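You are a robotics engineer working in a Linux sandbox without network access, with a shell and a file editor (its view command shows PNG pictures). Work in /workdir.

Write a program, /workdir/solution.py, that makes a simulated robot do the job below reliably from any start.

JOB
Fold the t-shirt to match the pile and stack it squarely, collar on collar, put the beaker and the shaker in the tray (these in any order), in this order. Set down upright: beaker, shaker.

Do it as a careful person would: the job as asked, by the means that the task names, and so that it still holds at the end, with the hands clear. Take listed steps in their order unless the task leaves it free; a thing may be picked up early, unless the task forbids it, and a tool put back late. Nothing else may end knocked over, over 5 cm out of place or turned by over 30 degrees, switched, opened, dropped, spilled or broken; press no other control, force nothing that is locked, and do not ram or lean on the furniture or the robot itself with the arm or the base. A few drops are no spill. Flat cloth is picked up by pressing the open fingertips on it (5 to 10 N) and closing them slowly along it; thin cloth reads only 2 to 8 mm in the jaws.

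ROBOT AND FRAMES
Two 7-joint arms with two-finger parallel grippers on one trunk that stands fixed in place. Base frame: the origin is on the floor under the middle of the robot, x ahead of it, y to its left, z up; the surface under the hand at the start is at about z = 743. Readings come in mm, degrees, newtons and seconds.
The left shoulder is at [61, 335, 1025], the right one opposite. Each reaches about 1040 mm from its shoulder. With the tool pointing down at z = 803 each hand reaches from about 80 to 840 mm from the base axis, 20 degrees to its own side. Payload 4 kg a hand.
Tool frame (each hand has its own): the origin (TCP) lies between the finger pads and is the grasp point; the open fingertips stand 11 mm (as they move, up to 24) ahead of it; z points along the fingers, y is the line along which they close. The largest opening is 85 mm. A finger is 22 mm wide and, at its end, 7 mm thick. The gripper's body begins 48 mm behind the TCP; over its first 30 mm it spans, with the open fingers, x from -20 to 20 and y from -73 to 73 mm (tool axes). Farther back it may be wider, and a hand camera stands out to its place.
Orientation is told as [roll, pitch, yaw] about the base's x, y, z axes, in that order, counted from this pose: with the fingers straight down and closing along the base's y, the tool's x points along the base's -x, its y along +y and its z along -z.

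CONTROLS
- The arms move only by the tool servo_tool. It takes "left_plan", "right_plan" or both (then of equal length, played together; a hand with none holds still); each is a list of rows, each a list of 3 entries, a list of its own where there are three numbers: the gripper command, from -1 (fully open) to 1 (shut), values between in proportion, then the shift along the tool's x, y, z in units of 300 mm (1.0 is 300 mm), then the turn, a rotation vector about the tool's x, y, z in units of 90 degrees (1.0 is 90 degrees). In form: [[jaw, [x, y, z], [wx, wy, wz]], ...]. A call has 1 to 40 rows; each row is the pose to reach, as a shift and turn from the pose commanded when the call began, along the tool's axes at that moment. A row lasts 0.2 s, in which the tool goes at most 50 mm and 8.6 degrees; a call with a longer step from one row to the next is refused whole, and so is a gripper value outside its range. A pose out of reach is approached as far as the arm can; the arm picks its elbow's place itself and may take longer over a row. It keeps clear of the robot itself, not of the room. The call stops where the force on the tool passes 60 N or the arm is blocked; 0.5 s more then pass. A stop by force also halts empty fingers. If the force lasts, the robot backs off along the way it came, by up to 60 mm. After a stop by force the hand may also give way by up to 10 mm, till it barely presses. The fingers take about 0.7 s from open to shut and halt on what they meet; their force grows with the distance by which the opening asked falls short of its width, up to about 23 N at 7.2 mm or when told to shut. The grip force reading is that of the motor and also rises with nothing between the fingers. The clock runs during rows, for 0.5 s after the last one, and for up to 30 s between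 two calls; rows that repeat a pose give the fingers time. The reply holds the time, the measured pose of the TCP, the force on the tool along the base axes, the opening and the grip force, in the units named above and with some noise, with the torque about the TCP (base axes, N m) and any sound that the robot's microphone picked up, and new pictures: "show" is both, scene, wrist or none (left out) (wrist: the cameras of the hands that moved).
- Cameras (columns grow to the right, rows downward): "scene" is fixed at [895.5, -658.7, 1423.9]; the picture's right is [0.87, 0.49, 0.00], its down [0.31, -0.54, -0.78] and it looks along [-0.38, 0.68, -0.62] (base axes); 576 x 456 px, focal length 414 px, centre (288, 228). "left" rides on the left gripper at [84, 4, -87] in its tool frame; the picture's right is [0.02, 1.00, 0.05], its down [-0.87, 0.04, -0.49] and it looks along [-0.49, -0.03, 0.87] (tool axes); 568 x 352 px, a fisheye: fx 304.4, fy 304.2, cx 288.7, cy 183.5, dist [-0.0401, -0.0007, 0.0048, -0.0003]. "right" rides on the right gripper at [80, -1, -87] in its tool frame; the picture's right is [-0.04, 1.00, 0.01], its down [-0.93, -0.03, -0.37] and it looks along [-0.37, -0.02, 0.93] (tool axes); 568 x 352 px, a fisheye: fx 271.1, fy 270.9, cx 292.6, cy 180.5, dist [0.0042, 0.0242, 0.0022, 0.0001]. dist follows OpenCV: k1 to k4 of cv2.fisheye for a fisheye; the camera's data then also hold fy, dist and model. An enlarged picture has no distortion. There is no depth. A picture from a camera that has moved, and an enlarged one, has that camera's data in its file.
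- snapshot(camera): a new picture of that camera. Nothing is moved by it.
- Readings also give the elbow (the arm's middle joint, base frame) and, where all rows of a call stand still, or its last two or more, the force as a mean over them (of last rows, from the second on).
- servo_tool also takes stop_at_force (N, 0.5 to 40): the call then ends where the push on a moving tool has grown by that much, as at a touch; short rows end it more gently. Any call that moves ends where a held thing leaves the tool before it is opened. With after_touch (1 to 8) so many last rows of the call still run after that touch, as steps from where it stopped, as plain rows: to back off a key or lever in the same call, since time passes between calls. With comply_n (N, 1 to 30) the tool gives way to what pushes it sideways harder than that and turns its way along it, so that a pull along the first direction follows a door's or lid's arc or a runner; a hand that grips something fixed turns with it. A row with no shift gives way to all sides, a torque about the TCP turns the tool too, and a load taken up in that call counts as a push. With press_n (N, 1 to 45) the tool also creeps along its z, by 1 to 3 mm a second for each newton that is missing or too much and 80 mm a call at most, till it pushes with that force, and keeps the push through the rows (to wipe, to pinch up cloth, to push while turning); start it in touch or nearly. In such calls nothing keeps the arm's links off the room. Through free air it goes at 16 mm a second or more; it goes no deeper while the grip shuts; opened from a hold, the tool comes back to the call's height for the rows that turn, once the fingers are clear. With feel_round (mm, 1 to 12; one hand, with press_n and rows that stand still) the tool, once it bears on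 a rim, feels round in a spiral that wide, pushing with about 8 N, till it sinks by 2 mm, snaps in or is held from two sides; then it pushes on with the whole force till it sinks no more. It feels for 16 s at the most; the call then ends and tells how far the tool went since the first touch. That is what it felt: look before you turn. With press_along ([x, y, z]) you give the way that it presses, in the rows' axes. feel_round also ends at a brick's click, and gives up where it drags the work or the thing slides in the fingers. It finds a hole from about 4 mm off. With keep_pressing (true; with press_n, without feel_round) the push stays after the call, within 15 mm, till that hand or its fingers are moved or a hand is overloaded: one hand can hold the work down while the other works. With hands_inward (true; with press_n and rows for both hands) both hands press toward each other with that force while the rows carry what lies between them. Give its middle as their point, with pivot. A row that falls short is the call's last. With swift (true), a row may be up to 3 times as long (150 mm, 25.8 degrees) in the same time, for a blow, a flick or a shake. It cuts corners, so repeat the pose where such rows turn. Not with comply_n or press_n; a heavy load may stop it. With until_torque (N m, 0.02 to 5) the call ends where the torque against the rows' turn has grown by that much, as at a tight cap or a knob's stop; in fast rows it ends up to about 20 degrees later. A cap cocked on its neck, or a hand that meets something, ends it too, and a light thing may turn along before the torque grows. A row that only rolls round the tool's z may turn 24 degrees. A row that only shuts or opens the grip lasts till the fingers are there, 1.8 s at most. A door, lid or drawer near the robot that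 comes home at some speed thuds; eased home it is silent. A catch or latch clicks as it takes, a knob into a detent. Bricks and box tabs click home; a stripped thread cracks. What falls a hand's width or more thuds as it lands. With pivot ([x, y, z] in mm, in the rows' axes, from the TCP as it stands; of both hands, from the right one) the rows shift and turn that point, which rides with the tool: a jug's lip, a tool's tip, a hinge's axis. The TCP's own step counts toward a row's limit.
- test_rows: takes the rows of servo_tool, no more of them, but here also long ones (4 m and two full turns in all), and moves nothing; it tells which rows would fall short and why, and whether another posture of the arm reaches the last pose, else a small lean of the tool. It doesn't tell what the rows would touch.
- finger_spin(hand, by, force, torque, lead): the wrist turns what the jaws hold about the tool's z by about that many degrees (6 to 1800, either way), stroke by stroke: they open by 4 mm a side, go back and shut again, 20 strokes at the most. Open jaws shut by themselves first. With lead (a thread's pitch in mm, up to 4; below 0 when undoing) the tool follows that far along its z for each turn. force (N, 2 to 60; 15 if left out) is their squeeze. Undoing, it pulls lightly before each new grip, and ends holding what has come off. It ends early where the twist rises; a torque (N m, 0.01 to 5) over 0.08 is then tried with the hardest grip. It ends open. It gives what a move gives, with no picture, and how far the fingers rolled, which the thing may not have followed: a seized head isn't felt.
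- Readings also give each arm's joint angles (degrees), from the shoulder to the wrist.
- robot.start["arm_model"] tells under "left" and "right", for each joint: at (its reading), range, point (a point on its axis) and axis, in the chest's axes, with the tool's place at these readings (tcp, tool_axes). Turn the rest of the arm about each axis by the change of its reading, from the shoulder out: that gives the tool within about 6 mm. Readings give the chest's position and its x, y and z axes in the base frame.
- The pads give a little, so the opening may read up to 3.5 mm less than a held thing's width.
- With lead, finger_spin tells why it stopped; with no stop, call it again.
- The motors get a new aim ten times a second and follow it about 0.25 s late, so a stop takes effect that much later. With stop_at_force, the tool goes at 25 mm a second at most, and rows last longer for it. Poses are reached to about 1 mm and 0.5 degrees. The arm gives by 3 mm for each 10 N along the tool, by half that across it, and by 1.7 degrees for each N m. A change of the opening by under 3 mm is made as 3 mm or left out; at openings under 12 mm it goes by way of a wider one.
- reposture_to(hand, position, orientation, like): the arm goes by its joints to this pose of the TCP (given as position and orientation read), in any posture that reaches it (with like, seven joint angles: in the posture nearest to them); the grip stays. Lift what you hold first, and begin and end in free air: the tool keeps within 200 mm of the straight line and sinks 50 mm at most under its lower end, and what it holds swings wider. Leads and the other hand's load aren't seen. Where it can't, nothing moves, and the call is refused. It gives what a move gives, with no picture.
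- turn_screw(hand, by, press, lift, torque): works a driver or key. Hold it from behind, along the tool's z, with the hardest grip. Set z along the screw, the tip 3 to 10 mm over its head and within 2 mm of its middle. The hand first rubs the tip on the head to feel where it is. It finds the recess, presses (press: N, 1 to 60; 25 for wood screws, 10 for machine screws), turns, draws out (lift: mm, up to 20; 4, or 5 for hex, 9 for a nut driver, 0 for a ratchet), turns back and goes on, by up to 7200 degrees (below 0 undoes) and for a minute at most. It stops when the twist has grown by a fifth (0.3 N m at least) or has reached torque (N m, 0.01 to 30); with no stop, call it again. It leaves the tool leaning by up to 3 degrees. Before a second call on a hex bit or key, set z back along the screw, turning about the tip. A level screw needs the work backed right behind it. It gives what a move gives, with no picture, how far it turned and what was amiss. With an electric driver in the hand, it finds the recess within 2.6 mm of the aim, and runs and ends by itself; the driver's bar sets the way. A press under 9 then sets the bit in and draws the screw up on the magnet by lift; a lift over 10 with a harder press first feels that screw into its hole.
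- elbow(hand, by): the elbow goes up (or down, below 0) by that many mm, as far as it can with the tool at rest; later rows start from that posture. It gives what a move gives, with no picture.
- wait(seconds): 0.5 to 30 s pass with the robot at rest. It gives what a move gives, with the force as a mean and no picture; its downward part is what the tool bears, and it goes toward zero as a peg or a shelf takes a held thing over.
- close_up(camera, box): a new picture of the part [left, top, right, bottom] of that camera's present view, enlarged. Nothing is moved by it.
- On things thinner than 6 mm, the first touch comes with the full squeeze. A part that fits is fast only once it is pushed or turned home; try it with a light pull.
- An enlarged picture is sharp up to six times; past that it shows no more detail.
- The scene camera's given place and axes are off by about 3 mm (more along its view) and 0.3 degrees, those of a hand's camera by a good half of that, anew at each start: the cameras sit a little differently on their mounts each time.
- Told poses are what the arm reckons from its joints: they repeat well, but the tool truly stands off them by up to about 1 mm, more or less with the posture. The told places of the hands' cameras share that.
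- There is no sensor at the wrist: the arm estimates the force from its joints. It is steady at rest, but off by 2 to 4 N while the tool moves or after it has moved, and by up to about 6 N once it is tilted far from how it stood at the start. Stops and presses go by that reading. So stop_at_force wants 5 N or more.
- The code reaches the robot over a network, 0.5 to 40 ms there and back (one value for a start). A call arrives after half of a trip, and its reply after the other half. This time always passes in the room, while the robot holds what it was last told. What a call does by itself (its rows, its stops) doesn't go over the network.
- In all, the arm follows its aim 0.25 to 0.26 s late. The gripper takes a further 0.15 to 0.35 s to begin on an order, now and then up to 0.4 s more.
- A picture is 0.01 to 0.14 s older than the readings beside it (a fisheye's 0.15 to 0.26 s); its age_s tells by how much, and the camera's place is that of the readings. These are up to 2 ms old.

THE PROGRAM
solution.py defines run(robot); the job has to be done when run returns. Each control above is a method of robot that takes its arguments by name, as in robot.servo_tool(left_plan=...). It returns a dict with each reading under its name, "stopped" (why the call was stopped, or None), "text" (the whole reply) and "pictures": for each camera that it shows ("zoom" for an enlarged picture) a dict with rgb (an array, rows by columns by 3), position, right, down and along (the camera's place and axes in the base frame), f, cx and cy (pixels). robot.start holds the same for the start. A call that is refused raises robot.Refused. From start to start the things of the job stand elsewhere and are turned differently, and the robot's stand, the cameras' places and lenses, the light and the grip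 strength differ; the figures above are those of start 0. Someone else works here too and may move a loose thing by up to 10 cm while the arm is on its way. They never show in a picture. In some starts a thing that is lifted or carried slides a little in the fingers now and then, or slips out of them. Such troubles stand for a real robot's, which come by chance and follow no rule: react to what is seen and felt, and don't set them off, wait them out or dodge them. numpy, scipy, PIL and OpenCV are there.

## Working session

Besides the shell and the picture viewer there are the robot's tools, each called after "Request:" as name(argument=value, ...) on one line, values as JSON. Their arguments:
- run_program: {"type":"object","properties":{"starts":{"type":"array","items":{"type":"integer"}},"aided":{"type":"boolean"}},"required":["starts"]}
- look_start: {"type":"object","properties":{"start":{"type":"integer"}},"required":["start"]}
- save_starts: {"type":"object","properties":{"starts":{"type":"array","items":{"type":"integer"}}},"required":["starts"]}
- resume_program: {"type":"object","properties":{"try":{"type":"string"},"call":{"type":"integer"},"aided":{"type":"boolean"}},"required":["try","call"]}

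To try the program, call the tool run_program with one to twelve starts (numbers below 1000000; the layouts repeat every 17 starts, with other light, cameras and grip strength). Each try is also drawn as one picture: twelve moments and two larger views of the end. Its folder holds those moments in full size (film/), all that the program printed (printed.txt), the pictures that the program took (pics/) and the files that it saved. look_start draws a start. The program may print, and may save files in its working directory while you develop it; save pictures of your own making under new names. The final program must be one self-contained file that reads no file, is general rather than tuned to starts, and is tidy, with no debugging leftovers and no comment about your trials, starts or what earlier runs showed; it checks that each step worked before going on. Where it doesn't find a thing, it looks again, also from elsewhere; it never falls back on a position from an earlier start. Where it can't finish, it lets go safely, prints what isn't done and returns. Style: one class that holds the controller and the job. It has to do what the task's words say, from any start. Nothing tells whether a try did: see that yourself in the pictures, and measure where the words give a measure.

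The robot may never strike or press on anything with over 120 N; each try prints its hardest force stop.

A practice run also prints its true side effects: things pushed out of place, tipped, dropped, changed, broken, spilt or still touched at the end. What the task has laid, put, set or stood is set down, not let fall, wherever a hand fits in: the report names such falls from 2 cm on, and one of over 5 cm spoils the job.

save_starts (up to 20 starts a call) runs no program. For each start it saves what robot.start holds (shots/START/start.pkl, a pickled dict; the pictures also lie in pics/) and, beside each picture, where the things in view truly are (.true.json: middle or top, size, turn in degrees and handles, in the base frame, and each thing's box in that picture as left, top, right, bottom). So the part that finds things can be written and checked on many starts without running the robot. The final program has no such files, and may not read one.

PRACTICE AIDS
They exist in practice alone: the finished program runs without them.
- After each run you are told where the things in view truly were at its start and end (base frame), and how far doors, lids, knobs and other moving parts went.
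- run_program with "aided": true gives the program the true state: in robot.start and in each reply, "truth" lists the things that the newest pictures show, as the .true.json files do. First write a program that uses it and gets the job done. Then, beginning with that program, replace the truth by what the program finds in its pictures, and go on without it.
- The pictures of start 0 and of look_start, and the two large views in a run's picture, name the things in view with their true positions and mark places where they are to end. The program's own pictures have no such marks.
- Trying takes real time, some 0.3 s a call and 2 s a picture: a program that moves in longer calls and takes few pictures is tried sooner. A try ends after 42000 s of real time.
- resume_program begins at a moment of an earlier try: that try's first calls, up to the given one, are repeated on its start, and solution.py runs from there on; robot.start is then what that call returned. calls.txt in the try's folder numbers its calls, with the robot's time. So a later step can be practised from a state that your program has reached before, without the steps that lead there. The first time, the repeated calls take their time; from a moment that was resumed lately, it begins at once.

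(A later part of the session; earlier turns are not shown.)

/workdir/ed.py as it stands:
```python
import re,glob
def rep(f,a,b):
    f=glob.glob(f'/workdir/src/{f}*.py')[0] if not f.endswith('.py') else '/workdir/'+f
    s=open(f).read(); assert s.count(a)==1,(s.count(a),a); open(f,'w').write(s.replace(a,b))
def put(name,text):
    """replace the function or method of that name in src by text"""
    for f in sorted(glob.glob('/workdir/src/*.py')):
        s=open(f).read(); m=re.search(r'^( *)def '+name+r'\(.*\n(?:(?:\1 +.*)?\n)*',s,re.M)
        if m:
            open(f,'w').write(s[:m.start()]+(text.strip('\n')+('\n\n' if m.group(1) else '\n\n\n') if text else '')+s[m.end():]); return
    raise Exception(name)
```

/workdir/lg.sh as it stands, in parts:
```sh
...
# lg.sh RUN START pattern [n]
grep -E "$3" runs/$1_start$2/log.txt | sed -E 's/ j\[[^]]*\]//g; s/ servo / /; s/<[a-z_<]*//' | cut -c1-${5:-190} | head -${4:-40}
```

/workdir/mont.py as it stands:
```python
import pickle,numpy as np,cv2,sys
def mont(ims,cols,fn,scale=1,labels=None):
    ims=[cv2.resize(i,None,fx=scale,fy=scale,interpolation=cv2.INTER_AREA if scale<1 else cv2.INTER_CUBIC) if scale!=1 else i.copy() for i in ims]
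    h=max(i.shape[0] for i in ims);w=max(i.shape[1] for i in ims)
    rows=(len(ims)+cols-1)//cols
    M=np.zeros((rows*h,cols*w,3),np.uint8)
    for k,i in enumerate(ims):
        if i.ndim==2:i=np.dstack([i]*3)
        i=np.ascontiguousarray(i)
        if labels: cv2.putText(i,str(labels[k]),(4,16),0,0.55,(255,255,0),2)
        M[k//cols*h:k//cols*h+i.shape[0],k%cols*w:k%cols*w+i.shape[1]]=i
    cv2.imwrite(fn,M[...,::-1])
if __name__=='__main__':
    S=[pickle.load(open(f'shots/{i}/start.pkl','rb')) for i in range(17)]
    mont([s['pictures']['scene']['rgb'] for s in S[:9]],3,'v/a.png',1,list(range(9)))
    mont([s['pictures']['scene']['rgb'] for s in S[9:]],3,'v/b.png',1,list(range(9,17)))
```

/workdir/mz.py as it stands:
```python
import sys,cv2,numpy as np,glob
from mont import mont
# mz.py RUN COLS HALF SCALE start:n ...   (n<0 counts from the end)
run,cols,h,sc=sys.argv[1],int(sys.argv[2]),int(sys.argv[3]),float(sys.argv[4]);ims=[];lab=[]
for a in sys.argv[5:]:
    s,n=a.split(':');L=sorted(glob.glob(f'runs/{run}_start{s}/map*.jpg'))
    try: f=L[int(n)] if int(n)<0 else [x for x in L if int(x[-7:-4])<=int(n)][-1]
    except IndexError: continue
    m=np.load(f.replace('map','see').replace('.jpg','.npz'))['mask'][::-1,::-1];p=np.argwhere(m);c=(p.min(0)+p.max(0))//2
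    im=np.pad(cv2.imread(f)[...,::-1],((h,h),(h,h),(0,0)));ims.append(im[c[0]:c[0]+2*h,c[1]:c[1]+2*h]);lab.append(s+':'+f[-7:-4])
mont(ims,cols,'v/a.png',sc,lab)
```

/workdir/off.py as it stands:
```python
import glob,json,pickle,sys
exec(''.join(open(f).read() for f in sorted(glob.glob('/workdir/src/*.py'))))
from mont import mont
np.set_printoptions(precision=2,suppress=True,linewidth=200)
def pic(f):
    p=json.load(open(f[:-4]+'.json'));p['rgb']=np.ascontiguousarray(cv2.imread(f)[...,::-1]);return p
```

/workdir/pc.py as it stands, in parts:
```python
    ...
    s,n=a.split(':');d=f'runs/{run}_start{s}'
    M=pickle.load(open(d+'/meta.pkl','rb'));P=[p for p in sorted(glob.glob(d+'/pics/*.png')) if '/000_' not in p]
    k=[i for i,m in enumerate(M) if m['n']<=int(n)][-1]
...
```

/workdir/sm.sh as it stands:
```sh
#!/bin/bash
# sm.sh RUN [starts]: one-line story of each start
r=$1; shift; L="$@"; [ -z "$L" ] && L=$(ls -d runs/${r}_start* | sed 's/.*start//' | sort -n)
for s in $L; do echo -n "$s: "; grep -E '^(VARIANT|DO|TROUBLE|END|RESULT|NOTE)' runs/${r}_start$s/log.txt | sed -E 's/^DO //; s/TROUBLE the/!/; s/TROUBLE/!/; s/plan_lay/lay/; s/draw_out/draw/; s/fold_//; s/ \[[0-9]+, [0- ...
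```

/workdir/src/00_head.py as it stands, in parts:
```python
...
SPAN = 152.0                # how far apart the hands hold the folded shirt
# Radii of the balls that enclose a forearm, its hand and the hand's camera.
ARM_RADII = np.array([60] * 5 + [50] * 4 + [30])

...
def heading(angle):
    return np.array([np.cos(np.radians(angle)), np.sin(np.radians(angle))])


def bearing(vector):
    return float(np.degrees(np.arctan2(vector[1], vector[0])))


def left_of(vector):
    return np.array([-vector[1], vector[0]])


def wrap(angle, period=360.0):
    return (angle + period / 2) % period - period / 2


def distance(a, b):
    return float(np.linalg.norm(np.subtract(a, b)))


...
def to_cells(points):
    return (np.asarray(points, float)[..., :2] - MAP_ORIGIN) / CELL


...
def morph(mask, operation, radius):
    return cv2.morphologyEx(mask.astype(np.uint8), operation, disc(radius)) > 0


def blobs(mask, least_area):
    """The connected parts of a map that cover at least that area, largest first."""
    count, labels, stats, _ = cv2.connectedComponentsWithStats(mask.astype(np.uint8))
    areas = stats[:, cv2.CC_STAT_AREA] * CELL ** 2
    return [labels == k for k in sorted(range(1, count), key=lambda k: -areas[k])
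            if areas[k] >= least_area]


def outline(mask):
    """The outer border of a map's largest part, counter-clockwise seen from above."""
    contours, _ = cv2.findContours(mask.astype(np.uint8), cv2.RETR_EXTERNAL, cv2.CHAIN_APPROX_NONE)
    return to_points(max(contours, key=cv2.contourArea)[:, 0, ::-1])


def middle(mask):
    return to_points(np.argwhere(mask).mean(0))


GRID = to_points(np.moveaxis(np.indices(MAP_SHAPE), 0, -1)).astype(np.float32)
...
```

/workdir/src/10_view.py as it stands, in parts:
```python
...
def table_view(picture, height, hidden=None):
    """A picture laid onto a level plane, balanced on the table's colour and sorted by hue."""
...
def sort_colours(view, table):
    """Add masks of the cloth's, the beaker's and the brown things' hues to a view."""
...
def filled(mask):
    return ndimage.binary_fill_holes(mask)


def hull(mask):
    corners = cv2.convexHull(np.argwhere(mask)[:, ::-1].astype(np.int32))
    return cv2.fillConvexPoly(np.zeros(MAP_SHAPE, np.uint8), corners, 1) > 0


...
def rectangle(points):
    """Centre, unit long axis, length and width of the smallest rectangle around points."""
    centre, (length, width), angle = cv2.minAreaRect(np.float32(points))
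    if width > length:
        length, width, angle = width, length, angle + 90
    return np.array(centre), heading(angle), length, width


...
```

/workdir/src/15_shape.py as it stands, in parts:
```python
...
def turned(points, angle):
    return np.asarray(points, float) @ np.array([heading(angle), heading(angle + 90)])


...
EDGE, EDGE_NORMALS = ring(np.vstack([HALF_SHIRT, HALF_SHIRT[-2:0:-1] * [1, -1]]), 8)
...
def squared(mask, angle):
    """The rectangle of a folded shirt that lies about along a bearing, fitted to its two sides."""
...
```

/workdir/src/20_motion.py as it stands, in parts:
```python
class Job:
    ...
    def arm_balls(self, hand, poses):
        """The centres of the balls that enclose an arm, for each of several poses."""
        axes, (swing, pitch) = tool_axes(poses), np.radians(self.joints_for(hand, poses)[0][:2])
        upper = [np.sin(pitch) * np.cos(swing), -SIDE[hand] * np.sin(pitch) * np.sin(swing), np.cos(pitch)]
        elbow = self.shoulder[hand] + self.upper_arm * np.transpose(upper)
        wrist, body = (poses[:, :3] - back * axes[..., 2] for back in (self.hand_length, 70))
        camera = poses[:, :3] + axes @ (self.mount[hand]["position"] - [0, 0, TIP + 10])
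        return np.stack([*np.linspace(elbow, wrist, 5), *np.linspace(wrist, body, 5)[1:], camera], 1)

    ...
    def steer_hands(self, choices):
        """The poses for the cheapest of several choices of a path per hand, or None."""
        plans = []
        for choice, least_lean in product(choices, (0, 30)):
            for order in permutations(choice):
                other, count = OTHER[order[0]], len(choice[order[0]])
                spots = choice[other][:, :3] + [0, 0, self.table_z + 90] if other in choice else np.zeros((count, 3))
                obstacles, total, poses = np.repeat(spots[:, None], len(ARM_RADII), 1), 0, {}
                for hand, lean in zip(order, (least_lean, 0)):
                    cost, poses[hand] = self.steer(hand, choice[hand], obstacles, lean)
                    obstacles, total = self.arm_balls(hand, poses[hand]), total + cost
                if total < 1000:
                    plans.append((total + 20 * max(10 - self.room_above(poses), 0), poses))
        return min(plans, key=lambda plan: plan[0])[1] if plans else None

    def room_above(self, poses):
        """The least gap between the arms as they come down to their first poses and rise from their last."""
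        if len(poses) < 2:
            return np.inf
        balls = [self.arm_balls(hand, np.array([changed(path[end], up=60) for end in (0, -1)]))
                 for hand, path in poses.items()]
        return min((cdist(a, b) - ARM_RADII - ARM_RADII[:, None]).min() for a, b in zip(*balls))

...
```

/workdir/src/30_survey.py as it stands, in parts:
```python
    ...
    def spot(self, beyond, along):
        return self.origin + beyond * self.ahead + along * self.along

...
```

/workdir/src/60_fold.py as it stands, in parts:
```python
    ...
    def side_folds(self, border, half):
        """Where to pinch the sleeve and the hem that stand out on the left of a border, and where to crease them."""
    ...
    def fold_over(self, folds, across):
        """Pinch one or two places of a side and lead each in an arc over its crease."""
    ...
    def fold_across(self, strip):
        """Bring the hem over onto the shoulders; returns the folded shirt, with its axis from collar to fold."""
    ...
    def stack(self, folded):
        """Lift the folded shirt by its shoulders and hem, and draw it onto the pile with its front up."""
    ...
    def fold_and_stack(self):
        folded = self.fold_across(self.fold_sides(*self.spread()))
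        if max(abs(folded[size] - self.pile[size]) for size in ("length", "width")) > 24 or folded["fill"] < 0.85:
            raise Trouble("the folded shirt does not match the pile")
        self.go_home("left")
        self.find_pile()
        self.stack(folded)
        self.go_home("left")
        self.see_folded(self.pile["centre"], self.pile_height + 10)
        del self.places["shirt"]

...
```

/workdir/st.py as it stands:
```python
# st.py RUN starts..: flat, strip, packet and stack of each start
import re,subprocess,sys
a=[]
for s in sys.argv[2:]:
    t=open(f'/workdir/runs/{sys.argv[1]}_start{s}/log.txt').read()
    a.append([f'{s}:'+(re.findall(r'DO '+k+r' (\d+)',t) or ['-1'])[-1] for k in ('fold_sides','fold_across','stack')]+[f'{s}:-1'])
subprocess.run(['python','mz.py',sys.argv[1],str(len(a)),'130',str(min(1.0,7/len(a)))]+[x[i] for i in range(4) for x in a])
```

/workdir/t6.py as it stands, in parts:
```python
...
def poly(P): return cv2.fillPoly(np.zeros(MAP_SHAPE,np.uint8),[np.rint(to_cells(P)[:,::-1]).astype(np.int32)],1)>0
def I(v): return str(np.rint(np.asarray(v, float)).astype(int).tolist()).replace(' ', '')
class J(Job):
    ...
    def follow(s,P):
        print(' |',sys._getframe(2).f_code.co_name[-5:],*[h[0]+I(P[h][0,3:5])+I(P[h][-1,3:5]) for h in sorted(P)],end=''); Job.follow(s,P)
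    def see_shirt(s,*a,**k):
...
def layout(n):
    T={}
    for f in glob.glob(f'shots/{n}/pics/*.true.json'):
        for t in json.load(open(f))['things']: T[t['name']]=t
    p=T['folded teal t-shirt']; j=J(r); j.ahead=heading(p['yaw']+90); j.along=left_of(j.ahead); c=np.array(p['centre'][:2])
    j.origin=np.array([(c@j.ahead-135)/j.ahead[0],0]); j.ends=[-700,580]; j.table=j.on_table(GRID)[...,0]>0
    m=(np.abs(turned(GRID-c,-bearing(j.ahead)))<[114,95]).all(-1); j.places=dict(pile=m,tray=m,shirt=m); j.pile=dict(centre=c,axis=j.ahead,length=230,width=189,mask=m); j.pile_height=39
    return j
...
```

```bash
cd /workdir && cp -r src src_017 && python - <<'E'
from ed import *
rep('00','''# Radii of the balls that enclose a forearm, its hand and the hand's camera.
ARM_RADII = np.array([60] * 5 + [50] * 4 + [30])''','''# Radii of the balls that enclose an upper arm, its forearm, the hand and the hand's camera.
ARM_RADII = np.array([38] * 3 + [58] * 5 + [50] * 4 + [30])''')
rep('20','''        elbow = self.shoulder[hand] + self.upper_arm * np.transpose(upper)
''','''        *arm, elbow = (self.shoulder[hand] + share * self.upper_arm * np.transpose(upper)
                       for share in (0.52, 0.66, 0.8, 1))
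''')
rep('20','np.stack([*np.linspace(elbow, wrist, 5)','np.stack([*arm, *np.linspace(elbow, wrist, 5)')
rep('t6.py',"for h in sorted(P)],end='')","for h in sorted(P)],f'r{s.room_above(P):.0f}',end='')")
E
nproc; for n in 0 1 2 3 4 5 6 7 8 9 10 11 12 13 14 15 16; do echo $n; done | OMP_NUM_THREADS=1 xargs -P 6 -I{} sh -c 'python t6.py {} > /tmp/o{}.txt 2>&1'; for n in $(seq 0 16); do cat /tmp/o$n.txt | cut -c1-260; done
```

```text
2
0 | _flat l[-20,8][-110,0] r[46,15][-44,0] r19 | _over l[3,30][3,30] r[13,22][-7,8] r13 | _over l[3,30][3,30] r[3,0][3,30] r21 | cross l[-67,15][-107,0] r[73,38][113,30] r18 | stack l[-87,8][-87,8] r[-87,0][-87,0] r9 12s
1 | _flat l[-16,0][-106,0] r[58,30][-32,0] r27 | _over l[-4,22][16,15] r[6,30][6,30] r11 | _over l[6,38][-4,30] r[6,30][6,30] r10 | cross l[-64,30][-104,0] r[66,45][126,30] r17 | stack l[-84,8][-84,15] r[-84,0][-84,0] r9 13s
2 | _flat l[-25,0][-115,0] r[30,8][-60,0] r11 | _over l[-12,22][-12,0] r[-12,30][-12,30] r15 | _over l[-12,22][-12,0] r[-12,30][-12,30] r15 | cross l[-62,38][-142,0] r[68,22][88,15] r10 | stack l[-102,8][-102,22] r[-102,0][-102,0] r9 11s
3 | _flat l[-25,0][-115,0] r[40,30][-50,30] r37 | _over l[-2,38][-12,22] r[-2,0][8,30] r10 | _over l[-2,38][-12,22] r[-2,0][8,30] r10 | cross l[-72,22][-112,0] r[78,30][98,30] r19 | stack l[-92,30][-82,30] r[-92,0][-92,0] r58 12s
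4 | _flat l[-27,0][-117,0] r[27,0][-63,0] r20 | _over l[-15,15][-15,0] r[-15,30][-15,30] r9 | _over l[-15,15][-15,0] r[-15,30][-15,30] r9 | cross l[-75,45][-145,0] r[75,15][75,15] r17 | stack l[-115,8][-95,30] r[-105,0][-105,0] r12 12s
5 | _flat l[-16,0][-106,0] r[40,38][-50,0] r39 | _over l[-13,68][-43,75] r[-3,0][-3,0] r14 | _over l[-13,68][-43,75] r[-3,0][-3,0] r13 | cross l[-43,45][-143,0] r[47,45][127,15] r14 | stack l[-113,8][-63,45] r[-93,0][-93,0] r17 13s
6 | _flat l[-31,0][-121,0] r[34,30][-56,30] r44 | _over l[-18,38][-58,45] r[-8,0][-8,0] r18 | _over l[-18,38][-58,45] r[-8,0][-8,0] r15 | cross l[-68,30][-138,0] r[72,22][92,15] r10 | stack l[-98,8][-98,22] r[-98,0][-98,0] r9 12s
7 | _flat l[-13,0][-103,0] r[52,30][-38,30] r24 | _over l[9,30][9,30] r[9,15][9,0] r14 | _over l[-1,22][19,15] r[9,0][9,22] r10 | cross l[99,0][99,0] r[79,22][119,8] r11 | stack l[-81,15][-81,15] r[-81,0][-81,0] r24 14s
8 | _flat l[-19,0][-109,0] r[36,30][-54,30] r23 | _over l[4,0][-6,22] r[4,22][4,15] r14 | _over l[4,30][4,30] r[4,0][4,22] r21 | cross l[94,0][94,0] r[94,15][94,15] r23 | stack l[-86,15][-86,15] r[-86,0][-86,0] r24 11s
9 | _flat l[-12,30][-102,30] r[52,22][-38,0] r76 | _over l[10,0][10,0] r[20,45][60,45] r18 | _over l[10,38][0,22] r[10,30][10,30] r33 | cross l[-70,22][-90,22] r[70,45][140,0] r11 | stack l[-80,8][-70,45] r[-80,0][-80,0] r10 13s
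10 | _flat l[-19,0][-109,0] r[46,30][-44,0] r13 | _over l[4,0][-6,45] r[14,45][4,38] r31 | _over l[-6,38][14,0] r[4,30][4,30] r10 | cross l[-66,38][-106,0] r[64,45][124,30] r17 | stack l[-96,8][-76,30] r[-86,0][-86,0] r12 11s
11 | _flat l[-15,0][-105,0] r[40,22][-50,0] r14 | _over l[-3,38][-63,45] r[-3,0][-3,0] r11 | _over l[-3,38][-63,45] r[-3,0][-3,8] r11 | cross l[-53,38][-133,0] r[47,45][127,30] r37 | stack l[-93,8][-93,15] r[-93,0][-93,0] r9 11s
12 | _flat l[-12,0][-102,0] r[64,30][-26,0] r20 | _over l[11,30][11,30] r[21,38][1,8] r10 | _over l[11,15][11,8] r[11,0][21,30] r9 | cross l[81,8][121,0] r[61,45][141,0] r20 | stack l[101,0][101,0] r[-79,0][-79,0] r36 9s
13 | _flat l[-24,0][-114,0] r[30,30][-60,30] r27 | _over l[-1,0][-1,22] r[-1,38][9,22] r16 | _over l[-1,15][-1,8] r[-11,30][9,30] r38 | cross l[89,0][89,0] r[89,15][89,15] r23 | stack l[89,0][89,0] r[-91,0][-91,0] r36 8s
14 | _flat l[-16,15][-106,0] r[48,15][-42,0] r9 | _over l[26,0][-4,38] r[16,38][16,30] r13 | _over l[16,30][16,30] r[16,0][16,22] r25 | cross l[106,0][106,0] r[76,30][146,0] r20 | stack l[-74,15][-74,15] r[-74,0][-74,0] r24 9s
Traceback (most recent call last):
  File "/workdir/t6.py", line 37, in <module>
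    j=layout(n); a=bearing(j.ahead); neck=j.spot(45,max(j.lane()[0]+263,0)); print(n,end='')
  File "/workdir/t6.py", line 31, in layout
    p=T['folded teal t-shirt']; j=J(r); j.ahead=heading(p['yaw']+90); j.along=left_of(j.ahead); c=np.array(p['centre'][:2])
      ~^^^^^^^^^^^^^^^^^^^^^^^
KeyError: 'folded teal t-shirt'
16 | _flat l[-16,0][-106,0] r[39,30][-51,30] r21 | _over l[6,0][6,30] r[6,30][6,30] r33 | _over l[6,22][6,8] r[-14,30][26,30] r95 | cross l[96,0][96,0] r[96,15][96,15] r23 | stack l[-84,8][-84,22] r[-84,0][-84,0] r9 5s
```

```bash
cd /workdir && for s in 2 3 5 9 11 13 15 16; do echo S$s; grep -E 'servo (pinch|follow)<carry_cloth<fold_over' runs/017_start$s/log.txt | awk 'NR%3!=1' | sed -E 's/ j\[[^]]*\]//g; s/ F\[[^]]*\]//g; s/<[a-z_<]*//' | cut -c1-130 | head -4; done
```

```text
S2
#135 servo pinch w1437 t315.5 L[495,-222] h6.8 [-16,23,0] g2.0 R[766,-222] h2.3 [-16,0,1] g3.6
#136 servo follow w1466 t318.7 L[544,-9] h13.0 [-16,0,0] g2.0 R[789,-152] h8.2 [-16,7,0] g3.2
#149 servo pinch w1588 t343.6 L[599,182] h3.7 [-15,1,0] g2.8 R[842,48] h8.8 [-5,38,0] g3.2
#150 servo follow w1623 t346.7 L[548,-30] h19.1 [-15,22,0] g2.8 R[809,-40] h11.3 [-14,22,0] g2.0
S3
#274 servo pinch w1558 t535.1 L[512,-232] h7.8 [0,30,0] g2.1 R[777,-154] h3.5 [0,8,0] g3.5
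#275 servo follow w1593 t538.2 L[501,-7] h16.9 [1,0,0] g2.1 R[777,-74] h10.2 [0,15,0] g3.5
#289 servo pinch w1730 t569.1 L[764,125] h2.6 [2,8,-1] g2.8 R[505,186] h7.9 [2,30,0] g4.5
#290 servo follow w1768 t572.2 L[768,46] h11.6 [2,15,0] g2.8 R[507,-13] h19.2 [2,30,0] g2.8
S5
#156 servo pinch w1266 t340.0 L[870,137] h8.4 [1,31,0] g3.9 R[615,197] h9.5 [1,38,0] g3.2
#157 servo follow w1298 t343.1 L[870,60] h12.1 [2,30,0] g3.7 R[616,-4] h18.4 [12,15,0] g3.2
#171 servo pinch w1435 t367.9 L[896,-144] h10.1 [-28,46,0] g3.9 R[619,-207] h2.9 [2,0,0] g4.8
#172 servo follow w1470 t371.3 L[882,-62] h13.5 [2,44,0] g2.3 R[616,-11] h22.3 [13,45,0] g2.3
S9
#197 servo pinch w2832 t430.6 L[719,250] h3.6 [17,0,0] g3.6 R[412,249] h6.5 [17,30,1] g2.8
#198 servo follow w2866 t433.6 L[743,174] h7.5 [18,0,0] g3.6 R[480,6] h17.9 [18,30,0] g2.8
#211 servo pinch w2991 t460.0 L[811,-8] h9.2 [18,31,0] g2.8 R[562,-177] h3.5 [18,0,0] g2.8
#212 servo follow w3014 t462.9 L[779,70] h11.8 [17,29,0] g2.8 R[492,59] h16.3 [17,22,0] g2.8
S11
#184 servo pinch w1601 t389.2 L[859,-47] h9.4 [1,38,-1] g2.5 R[572,-123] h3.1 [0,8,0] g2.8
#185 servo follow w1628 t392.2 L[854,52] h12.2 [-10,22,0] g2.5 R[574,120] h17.0 [10,37,0] g2.0
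#198 servo pinch w1699 t411.4 L[851,221] h7.9 [1,31,0] g2.5 R[563,333] h7.2 [10,31,0] g2.0
#199 servo follow w1733 t414.4 L[848,182] h12.2 [0,30,0] g2.5 R[557,56] h11.3 [-10,-1,0] g2.0
S13
#147 servo pinch w1364 t334.8 L[721,184] h2.0 [0,1,0] g1.9 R[437,269] h12.7 [0,30,0] g0.0
#148 servo pinch w1384 t336.7 R[431,270] h17.1 [0,30,0] g40.0
#150 servo follow w1525 t351.0 L[726,100] h8.0 [-1,0,0] g1.9 R[428,26] h20.3 [0,29,0] g3.2
#164 servo pinch w1565 t379.3 L[420,-153] h12.2 [-2,30,0] g25.6 R[705,-109] h7.6 [-3,0,0] g25.9
S15
#217 servo pinch w2391 t478.4 L[845,280] h7.0 [4,31,0] g3.6 R[542,354] h7.3 [14,31,1] g2.0
#218 servo follow w2427 t481.4 L[845,201] h12.9 [4,29,0] g2.0 R[552,95] h13.3 [-5,7,0] g2.0
#231 servo pinch w2633 t504.6 L[879,-6] h8.6 [3,38,0] g4.1 R[567,-59] h5.8 [4,16,0] g4.1
#232 servo follow w2680 t507.6 L[863,97] h10.2 [-7,22,0] g3.6 R[558,97] h15.5 [14,22,0] g3.2
S16
#157 servo pinch w1228 t328.0 L[666,180] h2.6 [5,0,0] g3.9 R[410,222] h8.6 [5,30,0] g3.1
#158 servo follow w1258 t331.0 L[674,97] h8.1 [5,0,0] g3.5 R[422,18] h16.5 [5,30,0] g2.7
#171 servo pinch w1390 t357.2 L[709,-105] h4.8 [4,15,0] g3.1 R[438,-193] h3.7 [4,0,0] g2.3
#172 servo follow w1420 t360.1 L[695,-12] h6.6 [4,7,0] g3.1 R[425,36] h15.1 [4,15,0] g2.0
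```

```bash
cd /workdir && python - <<'E'
from ed import *
rep('20','product(choices, (0, 30))','product(choices, (0, 22.5, 37.5))')
E
cat > t12.py <<'E'
from t6 import *
class K(J):
    def carry_cloth(s,P,*a,**k):
        if not P: print(' |   NONE              ',end=''); return
        print(' |',*[(h[0]+I([wrap(P[h][0,3]-bearing(s.ahead),90),P[h][0,4]])+I([wrap(P[h][-1,3]-bearing(s.ahead),90),P[h][-1,4]])).ljust(17) for h in sorted(P,key=lambda h:P[h][0,0])],f'r{s.room_above(P):.0f}'.ljust(4),end='')
def go(j,neck):
    a=bearing(j.ahead); j.__class__=K
    for side in (1,-1):
        j.fold_over([neck+turned(f*(1,side),a) for f in j.side_folds(outline(poly(j.spot(100,0)+turned(EDGE,0)))-j.spot(100,0),95)],side*heading(a+90))
    m=poly(neck+turned(np.clip(EDGE,[0,-95],[500,95]),a)); import t6; t6.seq=[m]; j.fold_across(squared(m,a)); print()
if __name__=='__main__':
  for a in sys.argv[1:]:
    F=np.load(sorted(glob.glob(f'runs/01[457]_start{a}/see*.npz'))[-1])['frame']; j=layout(3); j.origin,j.ahead=F[:2]; j.along=left_of(j.ahead)
    for b in sorted({25,max(25,min(380-j.origin@j.ahead,110))}):
        neck=j.spot(b,max(F[2][0]+255,0)); print(a.ljust(2),I([*neck,bearing(j.ahead),b]).ljust(18),end=''); go(j,neck)
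E
(OMP_NUM_THREADS=1 python t12.py 0 1 2 3 4 5 6 7 8 > /tmp/a.txt 2>&1 &  OMP_NUM_THREADS=1 python t12.py 9 10 11 12 13 14 15 16 > /tmp/b.txt 2>&1; wait); cat /tmp/a.txt /tmp/b.txt | cut -c1-170
```

```text
0  [352,110,1,25]     | r[10,22][-10,0]   l[0,22][0,22]     r12  | r[0,38][0,38]     l[0,22][0,15]     r21  | l[-20,8][20,0]    r[-10,38][10,15]  r22 
0  [378,111,1,51]     | l[0,0][-10,38]    r[30,45][0,45]    r16  | l[-10,30][10,0]   r[0,22][10,22]    r14  | l[20,15][-20,0]   r[-20,38][20,38]  r35 
1  [374,46,8,25]      | r[0,15][0,0]      l[0,22][0,22]     r15  | r[0,0][0,30]      l[0,38][0,38]     r15  | l[10,8][-10,0]    r[-20,38][20,38]  r28 
1  [377,47,8,28]      | r[0,15][0,0]      l[0,22][0,22]     r14  | r[0,0][0,30]      l[0,38][0,38]     r15  | l[0,15][0,0]      r[-20,45][20,38]  r24 
2  [386,10,-13,25]    | l[0,0][0,22]      r[0,38][0,22]     r14  | l[0,22][0,8]      r[0,38][0,38]     r25  | r[0,15][0,15]     l[30,38][-40,0]   r17 
2  [392,9,-13,31]     | l[0,0][0,22]      r[0,38][10,22]    r15  | l[0,22][0,8]      r[0,38][0,38]     r23  | r[0,15][0,15]     l[30,38][-40,0]   r17 
3  [336,-1,-1,25]     | l[0,0][0,30]      r[0,38][0,38]     r14  | r[0,0][0,30]      l[0,38][0,38]     r13  | r[0,15][0,0]      l[0,38][0,38]     r23 
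3  [380,-2,-1,69]     | r[0,22][0,22]     l[-10,22][0,15]   r10  | r[0,0][10,38]     l[-10,38][10,38]  r18  | r[-10,30][10,22]  l[20,22][-30,0]   r13 
4  [327,-5,-11,25]    | l[0,0][0,15]      r[0,22][0,15]     r14  | l[0,8][0,0]       r[0,22][0,22]     r12  | r[0,0][0,0]       l[20,22][-30,0]   r18 
4  [384,-16,-11,83]   | l[0,0][0,30]      r[0,38][0,38]     r14  | l[0,22][0,8]      r[0,38][0,38]     r20  | r[0,15][0,15]     l[30,38][-40,0]   r16 
5  [453,0,0,25]       | r[0,38][0,38]     l[-10,30][10,30]  r10  | r[0,0][10,45]     l[-20,45][0,45]   r26  | r[-30,38][30,38]  l[30,45][-30,0]   r45 
6  [344,-3,-6,25]     | l[0,0][0,22]      r[0,30][10,15]    r20  | r[0,0][10,30]     l[-10,30][0,22]   r11  | r[0,8][0,0]       l[10,38][-10,38]  r23 
6  [382,-7,-6,63]     | l[0,38][0,38]     r[0,38][10,22]    r61  | r[0,0][10,38]     l[-10,38][0,30]   r23  | r[-10,15][10,0]   l[20,38][-20,38]  r23 
7  [308,32,7,25]      | l[30,22][-30,22]  r[0,30][0,22]     r17  | r[0,22][0,22]     l[-10,15][10,8]   r28  | l[0,0][0,0]       r[-10,15][10,15]  r22 
7  [378,41,7,95]      | r[0,15][0,0]      l[0,22][0,22]     r11  | r[0,38][0,38]     l[0,30][0,22]     r58  | l[10,15][-10,0]   r[-20,38][20,38]  r28 
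8  [249,2,5,25]       | r[0,0][0,0]       l[0,0][0,0]       r11  | r[-30,22][30,22]  l[0,15][0,0]      r97  | l[0,0][0,0]       r[0,0][0,0]       r36 
8  [334,10,5,110]     | l[0,0][-10,30]    r[10,30][0,22]    r22  | r[0,0][0,22]      l[-10,22][0,15]   r9   | l[0,0][0,0]       r[-10,22][10,15]  r22 
9  [334,6,13,25]      | r[0,8][0,0]       l[0,22][0,22]     r15  | r[0,0][0,15]      l[0,22][0,15]     r17  | l[0,0][0,0]       r[-20,30][20,22]  r39 
9  [386,18,13,78]     | l[20,38][-20,38]  r[0,45][0,38]     r15  | r[0,0][10,22]     l[-10,30][0,22]   r23  | l[10,8][-10,0]    r[-30,38][30,38]  r27 
10 [390,2,4,25]       | l[10,0][-10,38]   r[10,38][0,30]    r25  | r[0,0][0,30]      l[0,38][-10,22]   r14  | l[10,22][-10,0]   r[-20,38][20,38]  r28 
11 [427,109,-2,25]    | r[10,38][0,15]    l[0,38][0,38]     r8   | l[-10,38][10,0]   r[0,22][10,30]    r12  | r[-20,45][20,22]  l[30,30][-30,0]   r10 
12 [345,152,12,25]    | r[10,30][0,8]     l[0,38][0,38]     r9   | r[0,38][0,38]     l[0,15][0,8]      r34  | l[0,0][0,0]       r[-30,38][40,0]   r20 
12 [356,154,12,36]    | r[10,30][0,8]     l[0,38][0,38]     r9   | r[0,0][10,22]     l[0,15][0,8]      r10  | l[0,0][0,0]       r[-30,45][40,0]   r20 
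13 [288,55,-2,25]     | r[10,8][-10,0]    l[0,22][0,22]     r11  | r[-10,22][10,22]  l[0,15][0,8]      r22  | r[0,0][0,0]       l[0,0][0,0]       r36 
13 [373,52,-2,110]    | l[0,0][-10,30]    r[10,38][0,30]    r24  | r[0,38][0,38]     l[0,30][0,22]     r23  | r[-10,30][10,22]  l[20,22][-30,0]   r12 
14 [332,6,13,25]      | r[0,8][0,0]       l[0,22][0,22]     r15  | r[0,0][0,15]      l[0,22][0,15]     r20  | l[0,0][0,0]       r[-20,30][20,22]  r39 
14 [386,18,13,80]     | l[20,38][-20,38]  r[0,45][0,38]     r16  | r[0,0][0,22]      l[-10,30][0,22]   r14  | l[10,8][-10,0]    r[-30,38][30,38]  r27 
15 [410,113,1,25]     | r[10,30][0,15]    l[0,38][0,38]     r15  | l[0,38][0,0]      r[0,38][0,38]     r11  | l[20,30][-20,0]   r[-20,45][20,38]  r35 
16 [263,2,5,25]       | l[0,0][0,22]      r[0,22][0,8]      r16  | r[0,0][0,15]      l[0,22][0,22]     r19  | l[0,0][0,0]       r[0,0][0,0]       r36 
16 [348,9,5,110]      | l[0,0][0,38]      r[0,38][0,38]     r15  | l[-10,22][10,0]   r[0,22][0,22]     r13  | l[10,8][-10,0]    r[-10,38][10,38]  r29 
```

```bash
cd /workdir && W=30 ./sm.sh 014 | grep -o '^[0-9]*:\|across.*' | tr '\n' ' ' | cut -c1-900; python st.py 014 1 3 9 11
```

```text
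0: across 171;stack 186;fill_tray 197;END w3460; 1: across 159;stack 174;fill_tray 186;END w3514; 2: 3: across 133;stack 148;fill_tray 159;END w2965; 4: across 218;! fingers missed the cloth;END w4255; 5: 6: 7: 8: 9: across 180;stack 195;fill_tray 207;END w3755; 11: across 241;stack 256;fill_tray 268;END w3892; 12: 
```

View /workdir/v/a.png

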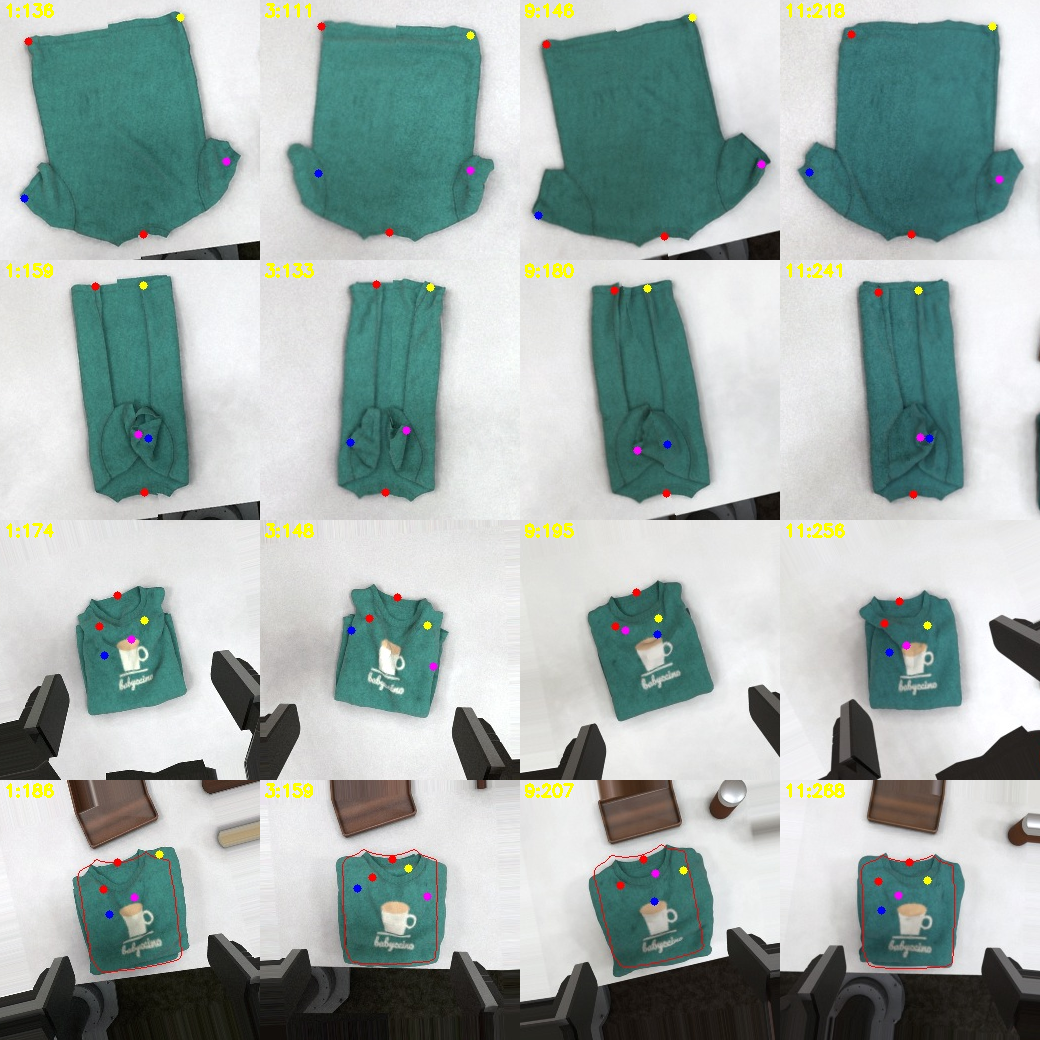

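```bash
cd /workdir && cat > t13.py <<'E'
from off import *
import re
def I(v): return str(np.rint(np.asarray(v, float)).astype(int).tolist()).replace(' ', '')
ims=[];lab=[]
for d in sorted(glob.glob('runs/017_start*'),key=lambda d:int(d.split('start')[1])):
    M=pickle.load(open(d+'/meta.pkl','rb'));P=[p for p in sorted(glob.glob(d+'/pics/*.png')) if '/000_' not in p];n=d.split('start')[1]
    T=[t for f in glob.glob(f'shots/{n}/pics/*.true.json') for t in json.load(open(f))['things'] if t['name'].startswith('folded')]
    if not T: continue
    t=max(T,key=lambda t:t['centre'][2]);b=min(T,key=lambda t:t['centre'][2]);c=np.array(t['centre'][:2]);a=t['yaw']+90
    k=[i for i,m in enumerate(M) if 'see_folded' in m['who']][0];z=M[k]['z']
    tab=(np.linalg.norm(GRID-c,axis=-1)<200)&((GRID-c)@heading(a)>-100)
    v=sort_colours(table_view(pic(P[k]),z+15),tab);m=blobs(filled(morph(v['cloth'],cv2.MORPH_OPEN,4)),15000);m=min(m,key=lambda m:distance(middle(m),c))
    r=rectangle(outline(m));s=squared(m,a)
    v2=sort_colours(table_view(pic(P[k]),z+39),tab)
    pr=morph(hull(m),cv2.MORPH_ERODE,26)&~v2['cloth'];cup=blobs(morph(pr,cv2.MORPH_OPEN,8),0)[0]
    print(n,'below',I(turned(b['centre'][:2]-c,-a)),b['yaw']-t['yaw'],'rect',I(turned(r[0]-c,-a)),round(wrap(bearing(r[1])-a,180),1),I(r[2:]),'sq',I(turned(s['centre']-c,-a)),round(bearing(s['axis'])-a,1),I([s['length'],s['width'],100*s['fill']]),'cup',I(turned(middle(cup)-c,-a)),cup.sum()*4,t['size'])
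    im=np.clip(v2['rgb']*220,0,255).astype(np.uint8);im[pr,0]=255;im[cup,2]=255;i,j=to_cells(c).astype(int);ims.append(im[i-70:i+70,j-70:j+70][::-1,::-1]);lab.append(n)
mont(ims,6,'v/a.png',1.5,lab)
E
python t13.py
```

```text
0 below [13,6] -3.0 rect [0,2] -0.3 [228,189] sq [0,1] -0.1 [229,189,93] cup [-22,4] 2964 [189.0, 229.0, 21.0]
1 below [10,5] -3.0 rect [0,1] 0.5 [230,188] sq [0,2] -0.1 [229,189,92] cup [-23,5] 3092 [189.0, 229.0, 21.0]
2 below [12,5] -3.0 rect [-3,-2] 0.7 [230,188] sq [-3,-1] -0.2 [229,188,92] cup [-29,2] 3448 [189.0, 229.0, 21.0]
3 below [10,5] -3.0 rect [-3,1] -1.0 [230,190] sq [-3,0] 0.1 [231,190,93] cup [-27,3] 3376 [189.0, 229.0, 21.0]
5 below [10,3] -3.0 rect [1,-2] 0.0 [232,188] sq [1,-2] -0.4 [232,189,93] cup [-21,1] 3000 [189.0, 229.0, 21.0]
8 below [9,3] -2.0 rect [-2,-2] -0.3 [230,190] sq [-1,-3] 0.3 [230,189,92] cup [-24,0] 3104 [189.0, 229.0, 21.0]
9 below [11,3] -2.0 rect [0,2] 1.6 [231,189] sq [-1,2] 0.6 [230,190,93] cup [-25,5] 3416 [189.0, 229.0, 21.0]
11 below [10,4] -3.0 rect [-2,0] 0.0 [226,186] sq [-2,-1] 0.4 [227,186,94] cup [-27,2] 3380 [189.0, 229.0, 21.0]
12 below [11,4] -3.0 rect [2,-2] 0.0 [231,190] sq [2,-1] -0.4 [231,190,93] cup [-22,2] 3304 [189.0, 229.0, 21.0]
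13 below [13,6] -2.0 rect [1,1] -1.0 [230,192] sq [1,0] 0.3 [232,191,93] cup [-21,3] 3036 [189.0, 229.0, 21.0]
16 below [12,5] -2.0 rect [-1,-1] -0.9 [227,188] sq [-1,-1] -0.1 [228,187,93] cup [-26,2] 3316 [189.0, 229.0, 21.0]
```

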